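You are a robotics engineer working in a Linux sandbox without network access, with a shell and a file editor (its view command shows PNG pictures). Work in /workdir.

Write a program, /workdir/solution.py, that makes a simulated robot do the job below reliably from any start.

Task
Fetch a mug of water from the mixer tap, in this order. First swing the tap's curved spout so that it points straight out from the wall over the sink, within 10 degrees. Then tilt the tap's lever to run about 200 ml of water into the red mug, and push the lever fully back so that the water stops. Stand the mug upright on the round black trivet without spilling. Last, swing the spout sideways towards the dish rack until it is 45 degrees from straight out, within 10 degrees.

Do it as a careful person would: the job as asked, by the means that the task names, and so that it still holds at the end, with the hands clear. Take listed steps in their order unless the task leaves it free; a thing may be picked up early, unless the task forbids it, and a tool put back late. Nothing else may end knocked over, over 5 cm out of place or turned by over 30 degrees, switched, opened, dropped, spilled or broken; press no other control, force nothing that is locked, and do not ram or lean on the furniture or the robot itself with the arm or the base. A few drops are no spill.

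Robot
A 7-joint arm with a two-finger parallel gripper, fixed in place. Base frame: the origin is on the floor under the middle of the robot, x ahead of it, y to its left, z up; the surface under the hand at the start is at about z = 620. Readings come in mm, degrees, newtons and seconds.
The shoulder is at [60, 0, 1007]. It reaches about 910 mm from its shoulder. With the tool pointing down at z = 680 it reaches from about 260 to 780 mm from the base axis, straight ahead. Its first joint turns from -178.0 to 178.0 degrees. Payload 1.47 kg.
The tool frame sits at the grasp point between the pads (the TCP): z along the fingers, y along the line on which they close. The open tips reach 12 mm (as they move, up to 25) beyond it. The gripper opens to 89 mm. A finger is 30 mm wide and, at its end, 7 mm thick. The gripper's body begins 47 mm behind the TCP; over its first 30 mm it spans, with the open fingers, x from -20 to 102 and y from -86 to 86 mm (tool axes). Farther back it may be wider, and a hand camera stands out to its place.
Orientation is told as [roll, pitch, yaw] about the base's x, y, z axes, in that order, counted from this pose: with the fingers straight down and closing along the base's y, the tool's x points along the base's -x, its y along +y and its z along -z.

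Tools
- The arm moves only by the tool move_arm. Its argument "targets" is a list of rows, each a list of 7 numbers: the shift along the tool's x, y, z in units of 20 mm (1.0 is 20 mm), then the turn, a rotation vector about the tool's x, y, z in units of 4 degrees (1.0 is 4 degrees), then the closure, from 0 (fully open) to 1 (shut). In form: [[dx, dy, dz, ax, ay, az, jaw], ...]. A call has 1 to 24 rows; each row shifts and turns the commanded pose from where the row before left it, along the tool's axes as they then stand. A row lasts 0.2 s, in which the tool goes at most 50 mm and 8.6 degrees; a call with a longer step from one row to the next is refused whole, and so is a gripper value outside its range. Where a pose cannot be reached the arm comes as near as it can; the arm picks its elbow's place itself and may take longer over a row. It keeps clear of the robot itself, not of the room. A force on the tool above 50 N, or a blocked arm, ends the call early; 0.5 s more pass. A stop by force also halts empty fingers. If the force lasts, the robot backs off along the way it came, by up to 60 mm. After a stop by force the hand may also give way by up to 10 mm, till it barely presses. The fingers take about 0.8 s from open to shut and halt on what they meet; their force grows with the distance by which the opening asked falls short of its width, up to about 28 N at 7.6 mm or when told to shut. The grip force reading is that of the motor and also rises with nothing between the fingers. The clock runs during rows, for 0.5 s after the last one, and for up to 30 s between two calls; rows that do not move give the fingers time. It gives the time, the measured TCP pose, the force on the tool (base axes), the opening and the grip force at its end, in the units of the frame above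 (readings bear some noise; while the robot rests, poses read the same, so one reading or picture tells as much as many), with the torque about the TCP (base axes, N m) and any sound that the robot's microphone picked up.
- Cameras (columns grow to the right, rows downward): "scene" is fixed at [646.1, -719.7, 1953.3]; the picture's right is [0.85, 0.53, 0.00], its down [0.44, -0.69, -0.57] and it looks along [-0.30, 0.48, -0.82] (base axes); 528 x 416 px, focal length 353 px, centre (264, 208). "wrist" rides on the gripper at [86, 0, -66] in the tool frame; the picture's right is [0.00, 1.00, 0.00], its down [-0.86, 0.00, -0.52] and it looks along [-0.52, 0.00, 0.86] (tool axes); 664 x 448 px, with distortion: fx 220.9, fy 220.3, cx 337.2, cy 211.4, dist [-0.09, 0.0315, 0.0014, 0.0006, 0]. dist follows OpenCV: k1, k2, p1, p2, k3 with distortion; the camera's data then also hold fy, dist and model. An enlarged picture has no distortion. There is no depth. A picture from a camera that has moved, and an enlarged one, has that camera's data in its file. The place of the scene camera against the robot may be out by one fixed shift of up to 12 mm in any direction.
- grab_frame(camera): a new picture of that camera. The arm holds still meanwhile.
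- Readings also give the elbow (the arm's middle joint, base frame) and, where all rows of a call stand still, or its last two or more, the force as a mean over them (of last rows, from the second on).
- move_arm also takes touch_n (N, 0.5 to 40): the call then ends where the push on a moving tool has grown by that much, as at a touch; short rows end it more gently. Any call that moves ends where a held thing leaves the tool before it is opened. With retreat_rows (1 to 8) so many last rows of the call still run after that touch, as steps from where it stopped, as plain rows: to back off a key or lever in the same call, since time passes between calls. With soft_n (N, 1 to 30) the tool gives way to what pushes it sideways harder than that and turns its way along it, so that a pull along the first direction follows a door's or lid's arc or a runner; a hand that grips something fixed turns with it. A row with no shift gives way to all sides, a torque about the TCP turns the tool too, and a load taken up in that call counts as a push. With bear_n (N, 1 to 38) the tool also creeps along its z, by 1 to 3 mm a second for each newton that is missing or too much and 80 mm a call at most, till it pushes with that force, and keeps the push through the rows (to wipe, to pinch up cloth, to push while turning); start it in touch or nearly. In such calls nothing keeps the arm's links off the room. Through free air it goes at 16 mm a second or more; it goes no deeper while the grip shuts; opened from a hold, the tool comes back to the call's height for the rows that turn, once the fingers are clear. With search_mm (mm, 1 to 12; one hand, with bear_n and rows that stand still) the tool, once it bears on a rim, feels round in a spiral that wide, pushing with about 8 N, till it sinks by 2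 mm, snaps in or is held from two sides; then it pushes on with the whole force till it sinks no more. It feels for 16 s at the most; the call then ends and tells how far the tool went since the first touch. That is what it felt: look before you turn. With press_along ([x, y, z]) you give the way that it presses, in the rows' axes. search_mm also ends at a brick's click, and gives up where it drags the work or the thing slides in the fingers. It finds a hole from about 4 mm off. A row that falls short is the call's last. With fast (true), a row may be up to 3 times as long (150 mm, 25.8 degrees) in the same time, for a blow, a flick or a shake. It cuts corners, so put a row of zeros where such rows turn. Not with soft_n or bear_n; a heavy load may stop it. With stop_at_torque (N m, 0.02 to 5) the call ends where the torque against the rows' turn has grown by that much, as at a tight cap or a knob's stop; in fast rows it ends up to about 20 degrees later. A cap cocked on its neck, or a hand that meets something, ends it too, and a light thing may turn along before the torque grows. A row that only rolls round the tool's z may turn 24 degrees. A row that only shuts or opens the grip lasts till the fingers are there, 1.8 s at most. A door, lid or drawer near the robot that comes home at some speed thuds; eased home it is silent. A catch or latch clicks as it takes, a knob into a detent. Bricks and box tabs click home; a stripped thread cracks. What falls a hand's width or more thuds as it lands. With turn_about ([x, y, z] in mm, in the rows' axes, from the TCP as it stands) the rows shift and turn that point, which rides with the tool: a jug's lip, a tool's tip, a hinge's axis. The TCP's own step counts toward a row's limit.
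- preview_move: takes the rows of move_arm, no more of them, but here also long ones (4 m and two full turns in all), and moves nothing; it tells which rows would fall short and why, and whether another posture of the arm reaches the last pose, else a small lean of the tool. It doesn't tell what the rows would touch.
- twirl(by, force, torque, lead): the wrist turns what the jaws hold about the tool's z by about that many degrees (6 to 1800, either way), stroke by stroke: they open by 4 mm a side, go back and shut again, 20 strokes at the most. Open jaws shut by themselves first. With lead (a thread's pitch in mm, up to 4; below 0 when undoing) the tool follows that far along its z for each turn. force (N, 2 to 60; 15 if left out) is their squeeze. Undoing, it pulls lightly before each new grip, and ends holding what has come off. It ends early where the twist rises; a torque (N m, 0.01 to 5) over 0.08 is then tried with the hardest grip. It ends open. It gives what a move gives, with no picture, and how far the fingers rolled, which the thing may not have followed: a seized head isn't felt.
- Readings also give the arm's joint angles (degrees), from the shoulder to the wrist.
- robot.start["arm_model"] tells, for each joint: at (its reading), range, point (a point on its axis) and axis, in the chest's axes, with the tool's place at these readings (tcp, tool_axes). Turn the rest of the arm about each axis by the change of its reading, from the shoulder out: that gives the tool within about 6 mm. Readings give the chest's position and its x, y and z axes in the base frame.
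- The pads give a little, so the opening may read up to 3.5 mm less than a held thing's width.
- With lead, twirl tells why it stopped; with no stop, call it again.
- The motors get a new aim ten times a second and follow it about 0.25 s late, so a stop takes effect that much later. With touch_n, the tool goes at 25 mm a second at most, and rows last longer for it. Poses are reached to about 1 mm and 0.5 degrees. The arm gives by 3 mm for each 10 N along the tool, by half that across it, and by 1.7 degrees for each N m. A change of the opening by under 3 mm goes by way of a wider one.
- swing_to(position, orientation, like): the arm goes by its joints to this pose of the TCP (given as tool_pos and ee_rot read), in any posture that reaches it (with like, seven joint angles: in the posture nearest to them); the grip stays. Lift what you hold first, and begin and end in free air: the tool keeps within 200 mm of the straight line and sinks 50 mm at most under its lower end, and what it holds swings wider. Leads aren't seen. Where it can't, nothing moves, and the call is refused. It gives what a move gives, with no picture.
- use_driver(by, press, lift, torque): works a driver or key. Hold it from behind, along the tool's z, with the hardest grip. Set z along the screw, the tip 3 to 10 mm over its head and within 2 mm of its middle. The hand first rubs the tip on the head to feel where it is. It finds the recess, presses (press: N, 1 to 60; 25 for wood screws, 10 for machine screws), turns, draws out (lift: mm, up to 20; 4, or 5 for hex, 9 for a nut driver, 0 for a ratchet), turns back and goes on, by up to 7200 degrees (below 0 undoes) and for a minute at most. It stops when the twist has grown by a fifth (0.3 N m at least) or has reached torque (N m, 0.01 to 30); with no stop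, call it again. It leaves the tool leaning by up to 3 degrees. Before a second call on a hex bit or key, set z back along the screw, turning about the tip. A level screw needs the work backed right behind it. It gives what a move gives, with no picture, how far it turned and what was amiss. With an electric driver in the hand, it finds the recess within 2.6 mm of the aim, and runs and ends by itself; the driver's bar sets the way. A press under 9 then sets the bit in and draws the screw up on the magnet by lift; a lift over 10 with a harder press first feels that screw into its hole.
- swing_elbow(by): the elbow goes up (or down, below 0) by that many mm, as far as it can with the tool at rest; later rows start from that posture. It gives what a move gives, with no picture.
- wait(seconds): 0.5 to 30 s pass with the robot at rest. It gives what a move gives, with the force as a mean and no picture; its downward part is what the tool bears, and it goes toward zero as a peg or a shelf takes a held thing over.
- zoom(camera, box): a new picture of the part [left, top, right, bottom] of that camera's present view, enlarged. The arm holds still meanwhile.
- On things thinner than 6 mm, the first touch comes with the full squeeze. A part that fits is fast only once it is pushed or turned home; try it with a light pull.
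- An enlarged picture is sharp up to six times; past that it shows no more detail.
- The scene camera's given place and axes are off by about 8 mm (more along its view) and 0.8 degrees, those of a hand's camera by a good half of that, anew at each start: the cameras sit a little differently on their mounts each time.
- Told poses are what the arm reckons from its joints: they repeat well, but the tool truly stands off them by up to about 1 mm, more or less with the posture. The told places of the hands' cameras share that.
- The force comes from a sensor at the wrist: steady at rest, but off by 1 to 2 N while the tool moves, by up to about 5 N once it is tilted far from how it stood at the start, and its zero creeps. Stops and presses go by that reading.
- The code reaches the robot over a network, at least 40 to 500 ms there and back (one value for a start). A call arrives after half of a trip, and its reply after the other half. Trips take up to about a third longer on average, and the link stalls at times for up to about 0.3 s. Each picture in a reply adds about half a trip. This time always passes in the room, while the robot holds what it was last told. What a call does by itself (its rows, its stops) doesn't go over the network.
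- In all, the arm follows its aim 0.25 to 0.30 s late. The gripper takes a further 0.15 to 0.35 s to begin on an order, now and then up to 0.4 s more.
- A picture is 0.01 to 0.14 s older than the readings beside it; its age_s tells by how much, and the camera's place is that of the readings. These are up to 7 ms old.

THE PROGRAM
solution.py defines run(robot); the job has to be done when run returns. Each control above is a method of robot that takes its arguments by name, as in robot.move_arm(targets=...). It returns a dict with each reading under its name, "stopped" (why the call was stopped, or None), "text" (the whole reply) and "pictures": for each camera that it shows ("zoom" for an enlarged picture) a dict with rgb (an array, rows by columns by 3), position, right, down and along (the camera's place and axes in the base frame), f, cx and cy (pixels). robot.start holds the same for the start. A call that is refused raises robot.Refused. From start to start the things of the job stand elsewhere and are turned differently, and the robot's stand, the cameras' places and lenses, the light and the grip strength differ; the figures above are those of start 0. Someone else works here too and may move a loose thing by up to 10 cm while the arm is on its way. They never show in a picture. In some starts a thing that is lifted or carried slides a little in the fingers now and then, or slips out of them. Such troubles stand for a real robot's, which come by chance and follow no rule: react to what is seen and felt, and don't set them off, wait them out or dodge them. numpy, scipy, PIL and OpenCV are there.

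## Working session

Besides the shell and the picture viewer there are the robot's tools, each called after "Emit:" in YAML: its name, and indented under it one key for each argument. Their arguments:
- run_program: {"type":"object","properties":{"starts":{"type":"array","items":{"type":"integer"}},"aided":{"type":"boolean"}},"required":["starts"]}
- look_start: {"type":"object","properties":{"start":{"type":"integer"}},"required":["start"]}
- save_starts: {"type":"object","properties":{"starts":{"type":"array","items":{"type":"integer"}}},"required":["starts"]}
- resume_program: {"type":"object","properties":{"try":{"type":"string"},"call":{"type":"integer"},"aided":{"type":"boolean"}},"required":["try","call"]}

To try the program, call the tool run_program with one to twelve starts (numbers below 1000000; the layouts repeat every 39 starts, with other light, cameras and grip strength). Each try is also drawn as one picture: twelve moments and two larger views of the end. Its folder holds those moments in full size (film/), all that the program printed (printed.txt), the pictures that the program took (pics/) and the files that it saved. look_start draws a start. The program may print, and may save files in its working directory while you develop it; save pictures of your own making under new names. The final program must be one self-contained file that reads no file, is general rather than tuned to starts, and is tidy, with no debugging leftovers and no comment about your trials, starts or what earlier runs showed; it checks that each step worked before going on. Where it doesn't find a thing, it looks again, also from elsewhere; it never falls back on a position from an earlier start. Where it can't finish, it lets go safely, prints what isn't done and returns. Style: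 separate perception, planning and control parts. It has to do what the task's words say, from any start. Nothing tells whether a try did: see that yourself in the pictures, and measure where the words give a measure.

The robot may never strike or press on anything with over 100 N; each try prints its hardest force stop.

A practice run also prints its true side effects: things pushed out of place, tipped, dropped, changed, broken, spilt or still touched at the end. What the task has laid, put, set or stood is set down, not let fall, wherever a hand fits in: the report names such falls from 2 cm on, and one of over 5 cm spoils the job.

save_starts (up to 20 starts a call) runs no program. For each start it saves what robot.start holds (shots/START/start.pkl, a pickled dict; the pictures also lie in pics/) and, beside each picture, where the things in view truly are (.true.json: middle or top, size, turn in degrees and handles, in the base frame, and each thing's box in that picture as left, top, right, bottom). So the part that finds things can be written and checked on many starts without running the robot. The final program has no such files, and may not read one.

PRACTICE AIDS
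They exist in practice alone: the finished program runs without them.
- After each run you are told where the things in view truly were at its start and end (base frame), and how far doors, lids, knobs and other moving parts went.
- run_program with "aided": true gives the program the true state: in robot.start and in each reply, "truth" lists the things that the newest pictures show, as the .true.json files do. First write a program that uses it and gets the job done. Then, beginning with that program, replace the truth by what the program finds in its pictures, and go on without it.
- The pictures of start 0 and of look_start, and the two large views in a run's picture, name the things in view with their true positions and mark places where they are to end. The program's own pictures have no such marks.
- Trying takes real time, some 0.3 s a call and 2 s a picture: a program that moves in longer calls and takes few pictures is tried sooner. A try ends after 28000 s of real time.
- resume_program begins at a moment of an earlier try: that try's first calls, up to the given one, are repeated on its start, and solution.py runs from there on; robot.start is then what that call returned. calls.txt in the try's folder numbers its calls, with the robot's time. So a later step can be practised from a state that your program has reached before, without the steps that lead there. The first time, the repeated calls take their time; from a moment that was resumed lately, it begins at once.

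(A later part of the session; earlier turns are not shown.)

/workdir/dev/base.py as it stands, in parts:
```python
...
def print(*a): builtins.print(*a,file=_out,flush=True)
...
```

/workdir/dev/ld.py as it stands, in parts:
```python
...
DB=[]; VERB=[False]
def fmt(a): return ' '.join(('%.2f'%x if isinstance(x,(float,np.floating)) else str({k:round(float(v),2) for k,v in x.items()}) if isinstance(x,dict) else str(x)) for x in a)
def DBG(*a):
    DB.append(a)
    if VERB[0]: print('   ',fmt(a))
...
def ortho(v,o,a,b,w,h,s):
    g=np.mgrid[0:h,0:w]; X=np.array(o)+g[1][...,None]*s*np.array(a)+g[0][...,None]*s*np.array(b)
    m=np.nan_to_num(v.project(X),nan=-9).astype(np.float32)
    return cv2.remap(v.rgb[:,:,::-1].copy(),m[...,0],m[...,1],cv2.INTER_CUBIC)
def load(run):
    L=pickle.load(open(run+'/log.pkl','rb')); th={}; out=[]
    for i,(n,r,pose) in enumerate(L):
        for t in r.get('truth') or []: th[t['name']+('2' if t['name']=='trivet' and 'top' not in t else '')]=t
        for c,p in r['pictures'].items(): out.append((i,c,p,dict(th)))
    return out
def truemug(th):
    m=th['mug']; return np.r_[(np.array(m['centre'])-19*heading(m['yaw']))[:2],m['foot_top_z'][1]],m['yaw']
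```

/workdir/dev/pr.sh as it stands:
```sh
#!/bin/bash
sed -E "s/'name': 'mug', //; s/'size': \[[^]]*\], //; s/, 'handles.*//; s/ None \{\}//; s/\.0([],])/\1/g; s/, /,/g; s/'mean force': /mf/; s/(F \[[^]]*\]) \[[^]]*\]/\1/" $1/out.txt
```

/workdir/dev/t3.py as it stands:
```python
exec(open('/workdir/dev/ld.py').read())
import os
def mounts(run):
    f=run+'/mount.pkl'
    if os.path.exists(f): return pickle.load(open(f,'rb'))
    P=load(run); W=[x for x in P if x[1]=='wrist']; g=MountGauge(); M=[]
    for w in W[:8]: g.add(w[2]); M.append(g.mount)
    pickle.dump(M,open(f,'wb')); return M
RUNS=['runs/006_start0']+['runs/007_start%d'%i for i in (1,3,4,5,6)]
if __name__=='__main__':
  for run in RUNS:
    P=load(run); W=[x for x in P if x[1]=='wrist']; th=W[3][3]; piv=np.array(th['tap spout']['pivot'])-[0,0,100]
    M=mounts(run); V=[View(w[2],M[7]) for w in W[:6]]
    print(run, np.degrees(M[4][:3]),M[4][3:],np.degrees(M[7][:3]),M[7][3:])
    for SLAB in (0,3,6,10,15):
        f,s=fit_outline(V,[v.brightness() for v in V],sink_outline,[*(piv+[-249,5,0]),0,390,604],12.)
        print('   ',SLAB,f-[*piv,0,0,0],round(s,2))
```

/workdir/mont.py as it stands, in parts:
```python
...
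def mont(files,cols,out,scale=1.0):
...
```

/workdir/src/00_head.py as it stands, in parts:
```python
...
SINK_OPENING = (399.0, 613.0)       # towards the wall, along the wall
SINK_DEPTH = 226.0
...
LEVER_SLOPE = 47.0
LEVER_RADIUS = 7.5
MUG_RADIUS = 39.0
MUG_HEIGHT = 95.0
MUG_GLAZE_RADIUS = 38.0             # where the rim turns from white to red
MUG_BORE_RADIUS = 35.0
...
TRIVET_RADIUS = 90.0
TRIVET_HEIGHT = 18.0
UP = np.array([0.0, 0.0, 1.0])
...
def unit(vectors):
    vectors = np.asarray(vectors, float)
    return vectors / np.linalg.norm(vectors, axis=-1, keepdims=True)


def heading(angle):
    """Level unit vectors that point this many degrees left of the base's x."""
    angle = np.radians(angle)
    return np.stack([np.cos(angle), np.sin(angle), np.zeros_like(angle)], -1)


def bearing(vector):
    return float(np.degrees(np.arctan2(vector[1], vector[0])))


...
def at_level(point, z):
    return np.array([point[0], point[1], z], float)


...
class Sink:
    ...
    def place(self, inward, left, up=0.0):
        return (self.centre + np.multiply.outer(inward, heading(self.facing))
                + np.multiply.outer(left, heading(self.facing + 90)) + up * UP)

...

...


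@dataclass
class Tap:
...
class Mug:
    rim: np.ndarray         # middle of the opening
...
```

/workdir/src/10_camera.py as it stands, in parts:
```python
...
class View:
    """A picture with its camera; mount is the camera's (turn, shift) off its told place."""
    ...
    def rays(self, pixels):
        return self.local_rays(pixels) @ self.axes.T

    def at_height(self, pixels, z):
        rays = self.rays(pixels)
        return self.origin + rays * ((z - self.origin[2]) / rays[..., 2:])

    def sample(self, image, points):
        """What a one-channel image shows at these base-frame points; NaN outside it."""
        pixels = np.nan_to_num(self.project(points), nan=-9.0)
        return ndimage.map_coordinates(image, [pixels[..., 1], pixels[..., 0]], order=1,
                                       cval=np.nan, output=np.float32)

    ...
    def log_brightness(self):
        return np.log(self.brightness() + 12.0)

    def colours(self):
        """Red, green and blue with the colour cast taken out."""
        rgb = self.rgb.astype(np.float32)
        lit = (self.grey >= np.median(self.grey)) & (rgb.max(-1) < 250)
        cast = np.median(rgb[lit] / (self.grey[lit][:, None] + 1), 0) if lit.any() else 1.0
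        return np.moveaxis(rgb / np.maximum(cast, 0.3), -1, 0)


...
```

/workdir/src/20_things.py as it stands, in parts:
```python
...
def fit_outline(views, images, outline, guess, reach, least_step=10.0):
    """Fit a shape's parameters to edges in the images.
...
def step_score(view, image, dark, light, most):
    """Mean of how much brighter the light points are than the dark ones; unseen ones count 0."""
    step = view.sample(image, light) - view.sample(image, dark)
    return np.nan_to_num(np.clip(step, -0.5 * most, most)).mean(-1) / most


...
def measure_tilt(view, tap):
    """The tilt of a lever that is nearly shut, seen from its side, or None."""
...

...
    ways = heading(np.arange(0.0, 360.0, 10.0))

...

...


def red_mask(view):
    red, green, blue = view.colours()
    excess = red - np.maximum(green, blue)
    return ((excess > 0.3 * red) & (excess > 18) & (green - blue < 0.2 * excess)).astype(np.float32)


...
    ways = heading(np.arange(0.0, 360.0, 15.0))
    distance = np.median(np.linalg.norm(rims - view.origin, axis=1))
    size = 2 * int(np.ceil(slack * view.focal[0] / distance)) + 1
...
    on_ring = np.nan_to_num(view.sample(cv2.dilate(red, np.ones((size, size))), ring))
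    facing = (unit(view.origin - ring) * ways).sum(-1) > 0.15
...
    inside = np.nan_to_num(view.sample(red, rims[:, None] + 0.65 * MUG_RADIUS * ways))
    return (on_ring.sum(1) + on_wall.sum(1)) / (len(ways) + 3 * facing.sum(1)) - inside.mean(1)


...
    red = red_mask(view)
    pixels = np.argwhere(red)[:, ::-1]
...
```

View /workdir/view/a.png

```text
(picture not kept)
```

```bash
cd /workdir && python - <<'E'
import pickle,json,numpy as np
for i in range(0,39):
    s=pickle.load(open(f'shots/{i}/start.pkl','rb')); w=s['pictures']['wrist']
    import glob
    t=json.load(open(glob.glob(f'shots/{i}/pics/*scene.true.json')[0])); t=t if isinstance(t,list) else t.get('things',t)
    m=[x for x in t if x['name']=='mug']; tp=[x for x in t if x['name']=='tap spout']
    if i<14 or i%5==0: print(i,s['tool_pos'],s['ee_rot'],[round(v) for v in s['joint angles']],w['rgb'].shape[:2],round(w['f']),round(w['cx']),round(w['cy']),m and (m[0]['centre'][:2],m[0]['yaw']),tp and tp[0]['pivot'][:2])
E
dev/pr.sh runs/007_start6 | grep -vE "^MUG" | sed -n '/^78 /,/^86 /p' | cut -c1-220
```

```text
0 [320.5, -1.6, 1318.8] [0.0, 0.0, 0.0] [87, -34, -35, 70, -28, 135, -144] (448, 664) 221 337 211 ([235.0, -477.0], -179.0) [726.0, 176.0]
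1 [314.6, -60.5, 1266.7] [0.0, 0.0, -0.1] [-96, -44, 32, 88, 28, 128, 126] (448, 664) 221 337 211 ([223.0, -485.0], 177.0) [726.0, 176.0]
2 [387.8, 34.3, 1266.5] [0.0, -0.1, 0.0] [75, -26, -42, 81, -19, 118, -153] (448, 664) 221 337 211 ([267.0, -579.0], 3.0) [726.0, 76.0]
3 [218.5, -234.6, 1327.6] [-0.1, -0.2, -0.1] [-60, -14, 2, 66, 1, 127, 123] (448, 664) 221 337 211 ([334.0, -582.0], 3.0) [726.0, 76.0]
4 [333.0, -205.9, 1266.8] [0.0, 0.1, 0.1] [-34, -13, -2, 79, -1, 114, 144] (448, 664) 221 337 211 ([330.0, -508.0], -90.0) [776.0, 176.0]
5 [296.0, 122.5, 1266.3] [0.0, 0.0, -0.1] [66, -30, -20, 90, -11, 118, -137] (448, 664) 221 337 211 ([330.0, -608.0], -90.0) [776.0, 76.0]
6 [269.6, -173.0, 1296.2] [0.0, -0.1, -0.1] [-31, -21, -5, 80, -2, 121, 143] (448, 664) 221 337 211 ([380.0, -558.0], -90.0) [826.0, 126.0]
7 [331.0, 209.5, 1266.2] [0.0, -0.1, 0.0] [53, -14, -11, 80, -3, 114, -139] (448, 664) 221 337 211 ([280.0, -508.0], -90.0) [726.0, 176.0]
8 [319.1, 30.9, 1265.7] [-0.2, 0.0, 0.0] [80, -40, -31, 89, -24, 124, -139] (448, 664) 221 337 211 ([280.0, -608.0], -90.0) [726.0, 76.0]
9 [289.0, -136.8, 1317.6] [0.0, 0.1, -0.1] [-38, -18, 4, 73, 2, 126, 147] (448, 664) 221 337 211 ([280.0, -558.0], -90.0) [726.0, 126.0]
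10 [227.1, -225.9, 1319.1] [0.0, -0.1, 0.0] [-56, -16, 2, 70, 1, 126, 126] (448, 664) 221 337 211 ([330.0, -608.0], -90.0) [776.0, 76.0]
11 [304.5, 98.2, 1292.8] [0.0, 0.0, 0.0] [72, -28, -26, 81, -14, 124, -139] (448, 664) 221 337 211 ([380.0, -558.0], -90.0) [826.0, 126.0]
12 [285.7, 268.1, 1266.3] [0.1, -0.1, 0.0] [48, -12, 1, 78, 0, 114, -130] (448, 664) 221 337 211 ([280.0, -508.0], -90.0) [726.0, 176.0]
13 [319.0, 32.5, 1287.3] [0.2, 0.1, -0.1] [90, -40, -33, 82, -27, 130, -134] (448, 664) 221 337 211 ([280.0, -608.0], -90.0) [726.0, 76.0]
15 [309.2, 85.0, 1325.8] [0.0, 0.0, 0.0] [70, -22, -28, 69, -13, 130, -145] (448, 664) 221 337 211 ([330.0, -608.0], -90.0) [776.0, 76.0]
20 [346.4, -187.9, 1265.8] [0.0, 0.1, -0.1] [-36, -13, 2, 80, 0, 114, 146] (448, 664) 221 337 211 ([330.0, -608.0], -90.0) [776.0, 76.0]
25 [297.6, 254.3, 1266.2] [0.0, 0.0, -0.1] [44, -12, 2, 78, 0, 114, -133] (448, 664) 221 337 211 ([380.0, -558.0], -90.0) [826.0, 126.0]
30 [273.7, 165.4, 1301.4] [-0.1, 0.0, 0.0] [49, -21, -6, 78, -3, 122, -139] (448, 664) 221 337 211 ([280.0, -608.0], -90.0) [726.0, 76.0]
35 [210.4, -241.6, 1266.4] [0.0, 0.0, 0.0] [-58, -23, 0, 88, 0, 115, 122] (448, 664) 221 337 211 ([280.0, -558.0], -90.0) [726.0, 126.0]
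78 grip 134.2 [604.7,127.2,693.7] F [-0.4,-0.8,3.2] el [294,-74,1175] w 77.3 27.6 q [-24,47,33,117,23,13,-95] None {mf[0.54,-0.27,1.58]}
79 go 135.3 [604,127.3,716.7] F [0.9,-0.2,-5] el [283,-71,1191] w 77.3 27.8 q [-25,43,34,118,24,15,-93]
80 wait 137.4 [604.2,127.8,717.4] F [0.9,-0.1,-4.8] el [282,-71,1192] w 77.3 27.5 q [-25,43,34,118,24,15,-93] None {mf[0.88,-0.23,-4.97]}
82 carry 139.8 [556.9,26.5,757.4] F [0.7,-0.3,0.1] el [217,-105,1237] w 0.0 15.4 q [-44,31,40,129,28,22,-105] stopped in row 9: the held thing left the tool; the commande {}
84 go 142.4 [521.5,-84,797.2] F [0.3,0.4,0.5] el [169,-106,1263] w 0.0 22.5 q [-56,22,38,128,23,38,-113] stopped in row 10: the force on the tool passed its limit at {'stops so far': '1,the hardest at 63 N'}
86 go 143.6 [521.3,-83.4,797.5] F [0.5,0.5,0.1] el [169,-108,1262] w 0.0 22.3 q [-57,22,38,128,24,39,-114] stopped in row 3: the force on the tool changed by as much a {'stops so far': '1,the hardest at 63 N'}
```

```bash
cd /workdir && python - <<'E'
s=open('src/20_things.py').read()
a=s.index('def find_trivet'); 
s=s[:a]+'''def find_trivet(view, worktop):
    """Middle of the top of the round black trivet, or None."""
    image = view.log_brightness()
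    ways = heading(np.arange(0.0, 360.0, 10.0))

    def best(middle, reach, cell):
        steps = np.arange(-reach, reach + 1, cell)
        places = at_level(middle, worktop + TRIVET_HEIGHT) + list(itertools.product(steps, steps, [0]))
        rims = places[:, None] - 4 * UP + TRIVET_RADIUS * ways
        scores = step_score(view, image, rims - 5 * ways, rims + (3 + cell) * ways, 0.4)
        return scores.max(), places[scores > scores.max() - 0.01].mean(0)

    score, top = best(best(view.origin, 420, 6.0)[1], 9, 1.5)
    DBG('trivet', score, top)
    return top if score > 0.55 else None


def red_mask(view):
    red, green, blue = view.colours()
    excess = red - np.maximum(green, blue)
    return ((excess > 0.3 * red) & (excess > 18) & (green - blue < 0.2 * excess)).astype(np.float32)


def mug_scores(view, red, rims, slack):
    """How well an upright red mug with its opening at each of these places fits the red pixels."""
    ways = heading(np.arange(0.0, 360.0, 15.0))
    distance = np.median(np.linalg.norm(rims - view.origin, axis=1))
    size = 2 * int(np.ceil(slack * view.focal[0] / distance)) + 1
    ring = rims[:, None] + MUG_RADIUS * ways
    on_ring = np.nan_to_num(view.sample(cv2.dilate(red, np.ones((size, size))), ring))
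    facing = (unit(view.origin - ring) * ways).sum(-1) > 0.15
    wall = ring[:, None] - np.outer([20.0, 45.0, 75.0], UP)[:, None]
    on_wall = np.nan_to_num(view.sample(red, wall)).sum(1) * facing
    inside = np.nan_to_num(view.sample(red, rims[:, None] + 0.65 * MUG_RADIUS * ways))
    return (on_ring.sum(1) + on_wall.sum(1)) / (len(ways) + 3 * facing.sum(1)) - inside.mean(1)


def spot_mug(view, sink):
    """(score, rim) of the best match for an upright red mug in the sink or beside it."""
    red = red_mask(view)
    pixels = np.argwhere(red)[:, ::-1]
    pixels = pixels[::1 + len(pixels) // 3000]
    pixels = pixels[view.rays(pixels)[:, 2] < -0.25]

    def around(spots, cell, count):
        steps = np.array(list(itertools.product(range(-count, count + 1), repeat=2)))
        cells = np.unique((np.round(spots[:, :2] / cell)[:, None] + steps).reshape(-1, 2), axis=0)
        return np.column_stack([cell * cells, np.full(len(cells), spots[0, 2])])

    best = 0.0, None
    for level in (-SINK_DEPTH, 0.0, TRIVET_HEIGHT):
        spots = view.at_height(pixels, sink.centre[2] + level + MUG_HEIGHT)
        spots = spots[sink.holds(spots) == (level < 0)]
        if len(spots) < 12:
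            continue
        rims = around(around(spots, 30.0, 0), 6.0, 10)
        rims = around(rims[[mug_scores(view, red, rims, 4.5).argmax()]], 1.0, 7)
        scores = mug_scores(view, red, rims, 2.5)
        if scores.max() > best[0] + 0.05:
            best = float(scores.max()), rims[scores > scores.max() - 0.03].mean(0)
    return best


def fit_rim(view, rim):
    """The middle of the mug's opening from a guess within a few mm, or None."""
    red, green, _ = view.colours()
    ways = heading(np.arange(0.0, 360.0, 5.0))
    rim, support = fit_outline([view], [red - 1.4 * green],
                               lambda p, _: (p + MUG_GLAZE_RADIUS * ways, ways), rim, 5.0)
    DBG('rim', rim, support)
    return rim if support > 0.5 else None


def measure_mug(view, sink):
    """The mug as seen from nearly straight above, or None."""
    score, rim = spot_mug(view, sink)
    rim = fit_rim(view, rim) if score > 0.5 else None
    if rim is None:
        DBG('no mug', score)
        return None
    angles = np.arange(0.0, 360.0, 2.0)
    loop = np.array([[50.0, 14.0], [57.0, 15.0], [64.0, 20.0], [70.0, 28.0]])
    points = rim + heading(angles)[:, None] * loop[:, :1] - loop[:, 1:] * UP
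    share = np.nan_to_num(view.sample(red_mask(view), points)).mean(1)
    share = ndimage.gaussian_filter1d(share, 2.0, mode="wrap")
    share -= np.maximum(np.roll(share, 12), np.roll(share, -12))
    DBG('mug', score, angles[share.argmax()], share.max())
    return Mug(rim, float(angles[share.argmax()]) if share.max() > 0.25 else None)


def measure_held_rim(view, expected):
    """The middle of the opening of a mug that may have slid in the fingers, or None."""
    across = np.arange(-21.0, 22.0, 3.0)
    rims = expected + list(itertools.product(across, across, np.arange(-32.0, 13.0, 4.0)))
    scores = mug_scores(view, red_mask(view), rims, 2.0)
    DBG('held', scores.max())
    return fit_rim(view, rims[scores > scores.max() - 0.03].mean(0)) if scores.max() > 0.4 else None


def mug_is_at(view, rim):
    """Whether the part of this rim that lies in the picture is red; None if too little does."""
    ring = rim + MUG_RADIUS * heading(np.arange(0.0, 360.0, 5.0))
    on_ring = view.sample(cv2.dilate(red_mask(view), np.ones((13, 13))), ring)
    DBG('is_at', np.isfinite(on_ring).mean(), np.nansum(on_ring) / max(1, np.isfinite(on_ring).sum()))
    return bool(np.nanmean(on_ring) > 0.5) if np.isfinite(on_ring).mean() > 0.3 else None


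def measure_water(view, rim):
    """Millilitres in the mug, from where its far inner wall turns bluish, or None."""
    depths = np.arange(0.0, MUG_BORE_DEPTH, 0.5)
    around = heading(bearing(rim - view.origin) + np.arange(-80.0, 81.0))
    wall = rim + MUG_BORE_RADIUS * around - depths[:, None, None] * UP
    red, _, blue = (np.nan_to_num(view.sample(channel, wall)) for channel in view.colours())
    rise = np.median(ndimage.gaussian_filter(np.log((blue + 5) / (red + 5)), 3.0, order=(1, 0)), 1)
    DBG('water', depths[rise.argmax()], 100 * rise.max())
    if rise.max() < 0.005:
        return None
    return float(np.pi * MUG_BORE_RADIUS ** 2 * (MUG_BORE_DEPTH - depths[rise.argmax()]) / 1000)


'''
open('src/20_things.py','w').write(s)
h=open('src/00_head.py').read()
h=h.replace("MUG_BORE_DEPTH = 88.0","MUG_BORE_DEPTH = 89.0")
h=h.replace('''+ up * UP)

''','''+ up * UP)

    def offsets(self, points):
        """How far points lie from the middle: towards the wall, and to the left."""
        return (points - self.centre) @ heading(self.facing + np.array([0.0, 90.0])).T

    def holds(self, points, margin=0.0):
        """Whether points lie within the opening, seen from above."""
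        return (np.abs(self.offsets(points)) < 0.5 * np.array(SINK_OPENING) - margin).all(-1)

''',1)
h=h.replace("    handle: float           # bearing of the handle","    handle: float = None    # bearing of the handle, once it has been seen")
open('src/00_head.py','w').write(h)
E
cat > dev/t6.py <<'E'
exec(open('/workdir/dev/t3.py').read().split("if __name__")[0])
for run in RUNS[1:]:
    L=pickle.load(open(run+'/log.pkl','rb'))
    P={x[0]:x for x in load(run) if x[1]!='scene'}; M=mounts(run); th=P[6][3]; piv=np.array(th['tap spout']['pivot'])-[0,0,100]
    sink=Sink(piv+[-249.5,9,0],0.); tap=Tap(piv,0.); V=lambda i:View(P[i][2],M[6]); print(run)
    o=[]
    for i in (0,2,4,6,8,14,16,18,35):
        t=time.time(); s,r=spot_mug(V(i),sink); m,_=truemug(P[max(i,16)][3]); o.append('%d:%.2f/%s'%(i,s,r is not None and int(np.linalg.norm(r-m))))
    print('  spot',*o,round(time.time()-t,1))
    o=[]
    for i in (0,2,14,16,18,35,85,87,92):
        t=time.time(); r=find_trivet(V(i),846); o.append('%d:%.2f/%.1f'%(i,DB[-1][1],np.linalg.norm(DB[-1][2]-P[max(i,16)][3]['trivet']['top'])))
    print('  trivet',*o,round(time.time()-t,1))
    print('  tilt',measure_tilt(V(37),tap),fmt(DB[-1]))
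    m,_=truemug(P[35][3])
    for i in (35,37): print('  is_at',i,[(mug_is_at(V(i),m+d),fmt(DB[-1][1:])) for d in ([0,0,0],[20,0,0],[0,20,0],[-20,0,0])])
    for i in (26,29,56,81,85,87):
        p=L[i][2][0]; r=measure_held_rim(V(i),p+22*UP); m,_=truemug(P[i][3]); print('  held',i,r is not None and (r-p,r-m),fmt(DB[-2]),fmt(DB[-1][2:]))
    for i in (19,49,74):
        r=measure_mug(V(i),sink); print('  water',measure_water(V(i),r.rim),fmt(DB[-1][1:]),end='')
    print()
E
python dev/t6.py
```

```text
runs/007_start1
  spot 0:0.76/5 2:0.75/3 4:0.00/False 6:0.73/3 8:0.26/119 14:0.00/False 16:0.42/7 18:0.70/2 35:0.68/2 0.1
  trivet 0:0.50/659.8 2:0.48/1062.5 14:0.44/474.0 16:0.84/4.9 18:0.88/6.2 35:0.56/1045.9 85:0.91/5.2 87:0.38/3.4 92:0.78/4.1 0.2
  tilt 0.4132002201386011 tilt 0.98 [0.41 8.62] 0.96
  is_at 35 [(True, '1.00 0.55'), (False, '1.00 0.35'), (False, '1.00 0.19'), (False, '1.00 0.31')]
  is_at 37 [(True, '0.69 0.72'), (False, '0.78 0.23'), (False, '1.00 0.26'), (False, '0.64 0.00')]
  held 26 (array([-1.05,  1.11, 20.13]), array([-1.54,  0.28, -1.37])) held 0.54 0.75
  held 29 (array([-0.92, -1.54, 11.23]), array([-0.73, -4.43, -5.67])) held 0.54 0.76
  held 56 (array([-0.19, -0.39, 21.81]), array([ 0.6 , -0.89, -0.89])) held 0.52 0.69
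  held 81 (array([-0.45, -1.09, 20.56]), array([ 0.03, -1.28, -1.14])) held 0.51 0.72
  held 85 (array([-0.13,  2.5 , 17.26]), array([-2.3 ,  4.8 , -5.94])) held 0.66 0.65
  held 87 (array([-0.47,  2.42, 17.34]), array([-2.53,  5.22, -5.86])) held 0.64 0.62
  water None 60.00 0.06  water 121.22620652039613 57.50 1.22  water 263.61889354435357 20.50 1.37
runs/007_start3
  spot 0:0.73/1 2:0.74/6 4:0.00/False 6:0.75/7 8:0.60/19 14:0.06/123 16:0.25/6 18:0.58/3 35:0.61/4 0.1
  trivet 0:0.37/181.6 2:0.44/1059.7 14:0.36/497.0 16:0.86/3.9 18:0.66/5.8 35:0.54/1012.4 85:0.88/4.0 87:0.14/53.9 92:0.59/3.5 0.2
  tilt 0.5785384664701405 tilt 0.94 [0.58 8.46] 1.00
  is_at 35 [(True, '1.00 0.63'), (False, '1.00 0.44'), (False, '1.00 0.35'), (False, '1.00 0.47')]
  is_at 37 [(True, '0.65 0.67'), (False, '0.72 0.27'), (False, '0.89 0.26'), (False, '0.58 0.11')]
  held 26 (array([ 2.37, -0.64, 21.68]), array([ 2.74, -0.65, -1.12])) held 0.50 0.78
  held 29 (array([ 1.21,  1.73, 22.15]), array([ 0.65,  2.16, -0.25])) held 0.54 0.79
  held 56 (array([ 1.13,  1.66, 21.22]), array([ 0.68,  1.69, -0.58])) held 0.50 0.78
  held 81 (array([ 1.27,  1.12, 21.28]), array([ 1.21,  1.85, -0.52])) held 0.52 0.79
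  held 85 (array([ 1.06, -1.48, 21.42]), array([ 1.81, -1.27, -0.38])) held 0.58 0.76
  held 87 (array([ 1.11, -1.24, 21.09]), array([ 2.37, -1.84, -1.31])) held 0.62 0.78
  water None 64.00 0.02  water 86.59014751456867 66.50 2.03  water 202.0436775339936 36.50 1.16
runs/007_start4
  spot 0:0.80/2 2:0.74/1 4:0.00/False 6:0.75/4 8:0.27/110 14:0.00/False 16:0.42/4 18:0.92/1 35:0.73/3 0.0
  trivet 0:0.72/5.7 2:0.47/1059.5 14:0.42/542.9 16:0.80/4.0 18:0.84/4.2 35:0.55/1012.4 85:0.80/3.2 87:0.43/136.7 92:0.65/4.6 0.2
  tilt 1.068934104744321 tilt 1.00 [1.07 8.75] 0.96
  is_at 35 [(True, '1.00 0.68'), (True, '1.00 0.51'), (False, '1.00 0.45'), (False, '1.00 0.39')]
  is_at 37 [(True, '0.54 0.72'), (True, '0.54 0.62'), (False, '0.71 0.34'), (False, '0.47 0.00')]
  held 26 (array([-0.34, -0.71, 22.07]), array([ 0.66, -1.91,  0.27])) held 0.58 0.82
  held 29 (array([-0.22, -0.75, 22.28]), array([1.15, 0.45, 0.28])) held 0.54 0.81
  held 56 (array([ 0.62,  0.33, 22.28]), array([1.39, 0.03, 0.58])) held 0.50 0.86
  held 81 (array([ 0.76, -0.18, 21.94]), array([ 1.32, -0.18,  0.34])) held 0.54 0.83
  held 85 (array([ 0.16, -1.21, 22.17]), array([-0.4 , -1.6 ,  0.57])) held 0.58 0.85
  held 87 (array([-0.12, -1.95, 22.82]), array([-0.48, -1.04,  1.02])) held 0.58 0.82
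  water None 66.00 0.03  water 121.22620652039613 57.50 2.10  water 244.37663854111602 25.50 1.21
runs/007_start5
  spot 0:0.34/56 2:0.73/4 4:0.00/False 6:0.75/1 8:0.40/17 14:0.00/False 16:0.29/3 18:0.73/1 35:0.74/2 0.0
  trivet 0:0.42/615.3 2:0.43/450.6 14:0.41/542.9 16:0.80/3.5 18:0.81/3.5 35:0.34/1028.4 85:0.90/2.8 87:0.38/6.2 92:0.69/3.4 0.2
  tilt 1.6524198264690764 tilt 1.00 [1.65 8.67] 0.96
  is_at 35 [(True, '1.00 0.67'), (True, '1.00 0.57'), (False, '1.00 0.37'), (False, '1.00 0.37')]
  is_at 37 [(True, '0.74 0.75'), (True, '0.83 0.62'), (False, '1.00 0.30'), (False, '0.67 0.00')]
  held 26 (array([-0.11, -0.97, 21.95]), array([-0.51, -0.87,  1.05])) held 0.58 0.78
  held 29 (array([ 0.31,  0.75, 18.17]), array([ 1.18, -0.55,  1.47])) held 0.54 0.83
  held 56 (array([-0.04, -0.18, 23.69]), array([ 1.22, -0.18,  1.09])) held 0.54 0.76
  held 81 (array([ 0.17,  0.14, 23.21]), array([ 0.44, -0.56,  0.91])) held 0.54 0.76
  held 85 (array([-0.44, -0.94, 20.57]), array([-0.47, -1.1 ,  0.87])) held 0.62 0.81
  held 87 (array([-0.48, -1.45, 19.54]), array([-1.54, -1.08,  0.74])) held 0.54 0.79
  water None 42.50 0.01  water 105.83240251780616 61.50 1.87  water 217.43748153658356 32.50 1.42
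runs/007_start6
  spot 0:0.79/1 2:0.73/1 4:0.00/False 6:0.75/3 8:0.37/70 14:0.00/False 16:0.36/3 18:0.78/1 35:0.74/4 0.1Traceback (most recent call last):
  File "/workdir/dev/t6.py", line 12, in <module>
    t=time.time(); r=find_trivet(V(i),846); o.append('%d:%.2f/%.1f'%(i,DB[-1][1],np.linalg.norm(DB[-1][2]-P[max(i,16)][3]['trivet']['top'])))
                                 ~^^^
  File "/workdir/dev/t6.py", line 5, in <lambda>
    sink=Sink(piv+[-249.5,9,0],0.); tap=Tap(piv,0.); V=lambda i:View(P[i][2],M[6]); print(run)
                                                                     ~^^^
KeyError: 87
```

```bash
cd /workdir && python - <<'E'
s=open('src/20_things.py').read()
a=s.index('def find_trivet'); b=s.index('def red_mask')
s=s[:a]+'''def find_trivet(view, sink, near, reach):
    """Middle of the top of the round black trivet, if it lies within reach of that place."""
    image = view.log_brightness()
    ways = heading(np.arange(0.0, 360.0, 10.0))
    top = at_level(near, sink.centre[2] + TRIVET_HEIGHT)
    for span, cell in ((reach, 6.0), (9.0, 1.5)):
        steps = np.arange(-span, span + 1, cell)
        places = top + list(itertools.product(steps, steps, [0]))
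        rims = places[:, None] - 4 * UP + TRIVET_RADIUS * ways
        scores = step_score(view, image, rims - 5 * ways, rims + (3 + cell) * ways, 0.25)
        scores[sink.holds(places)] = 0
        top = places[scores.argmax()]
    DBG('trivet', scores.max(), top)
    return top if scores.max() > 0.6 else None


'''+s[b:]
a=s.index('def mug_is_at'); b=s.index('def measure_water')
s=s[:a]+s[b:]
open('src/20_things.py','w').write(s)
E
sed -i 's/LEVER_RADIUS = 7.5/LEVER_RADIUS = 8.6/' src/00_head.py
cat > dev/t6.py <<'E'
exec(open('/workdir/dev/t3.py').read().split("if __name__")[0])
ims=[]
for run in RUNS[1:]:
    L=pickle.load(open(run+'/log.pkl','rb'))
    P={x[0]:x for x in load(run) if x[1]!='scene'}; M=mounts(run); th=P[6][3]; piv=np.array(th['tap spout']['pivot'])-[0,0,100]
    sink=Sink(piv+[-249.5,9,0],0.); tap=Tap(piv,0.); V=lambda i:View(P[i][2],M[6]); print(run)
    o=[]
    for i in (35,37):
        t=time.time(); s,r=spot_mug(V(i),sink); m,_=truemug(P[35][3]); o.append('%d:%.2f/%s'%(i,s,r is not None and int(np.linalg.norm(r-m))))
    print('  spot',*o,mug_scores(V(37),red_mask(V(37)),m+np.array([[0,0,0],[25,0,0],[-25,0,0],[0,25,0],[0,-25,0]]),6))
    o=[]
    for i in (0,2,6,14,16,18,35,85,87,92):
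        if i not in P: continue
        t=time.time(); r=find_trivet(V(i),sink,V(i).origin,420); o.append('%d:%.2f/%s'%(i,DB[-1][1],(DB[-1][2]-P[max(i,16)][3]['trivet']['top'])[:2].round()))
    print('  trivet',*o,round(time.time()-t,1))
    for i in (16,85,92):
        if i in P:
            top=np.array(P[16][3]['trivet']['top']); im=ortho(V(i),top+[-130,130,-4],[1,0,0],[0,-1,0],390,390,2/3); cv2.circle(im,(195,195),135,(0,255,0)); ims.append(im)
mont(ims[:12],6,'view/a.png',.8)
E
python dev/t6.py
```

```text
runs/007_start1
  spot 35:0.68/2 37:0.27/1 [ 0.26 -0.06  0.02  0.11  0.05]
  trivet 0:0.36/[185. 367.] 2:0.57/[223. 355.] 6:0.41/[559. 908.] 14:0.54/[256. 400.] 16:0.90/[2. 6.] 18:0.95/[-1.  6.] 35:0.47/[490. 908.] 85:0.95/[-1.  5.] 87:0.42/[-0. -3.] 92:0.81/[-0. -4.] 0.2
runs/007_start3
  spot 35:0.61/4 37:0.21/2 [ 0.22 -0.06  0.02 -0.02  0.04]
  trivet 0:0.44/[ 93. 162.] 2:0.49/[228. 356.] 6:0.43/[396. 862.] 14:0.50/[251. 395.] 16:0.92/[0. 5.] 18:0.69/[2. 6.] 35:0.46/[486. 900.] 85:0.94/[1. 4.] 87:0.44/[ 5. -8.] 92:0.63/[0. 3.] 0.2
runs/007_start4
  spot 35:0.73/3 37:0.20/0 [ 0.2  -0.05  0.    0.14  0.04]
  trivet 0:0.77/[-1.  7.] 2:0.51/[262. 369.] 6:0.42/[396. 863.] 14:0.48/[375. 394.] 16:0.82/[-1.  5.] 18:0.88/[-1.  4.] 35:0.47/[490. 907.] 85:0.83/[-1.  3.] 87:0.49/[ -20. -135.] 92:0.66/[1. 4.] 0.2
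runs/007_start5
  spot 35:0.74/2 37:0.35/1 [ 0.32 -0.02  0.04  0.19  0.06]
  trivet 0:0.39/[-196.  785.] 2:0.49/[267. 367.] 6:0.41/[399. 864.] 14:0.49/[250. 391.] 16:0.83/[0. 3.] 18:0.86/[0. 4.] 35:0.48/[477. 899.] 85:0.93/[-2.  2.] 87:0.41/[-4.  2.] 92:0.73/[3. 0.] 0.2
runs/007_start6
  spot 35:0.74/4 37:0.25/3 [0.27 0.   0.02 0.17 0.1 ]
  trivet 0:0.40/[-68. 121.] 2:0.49/[388. 382.] 6:0.50/[400. 864.] 14:0.51/[253. 402.] 16:0.82/[-0.  5.] 18:0.88/[1. 4.] 35:0.47/[477. 901.] 85:0.00/[-288.  212.] 0.2
```

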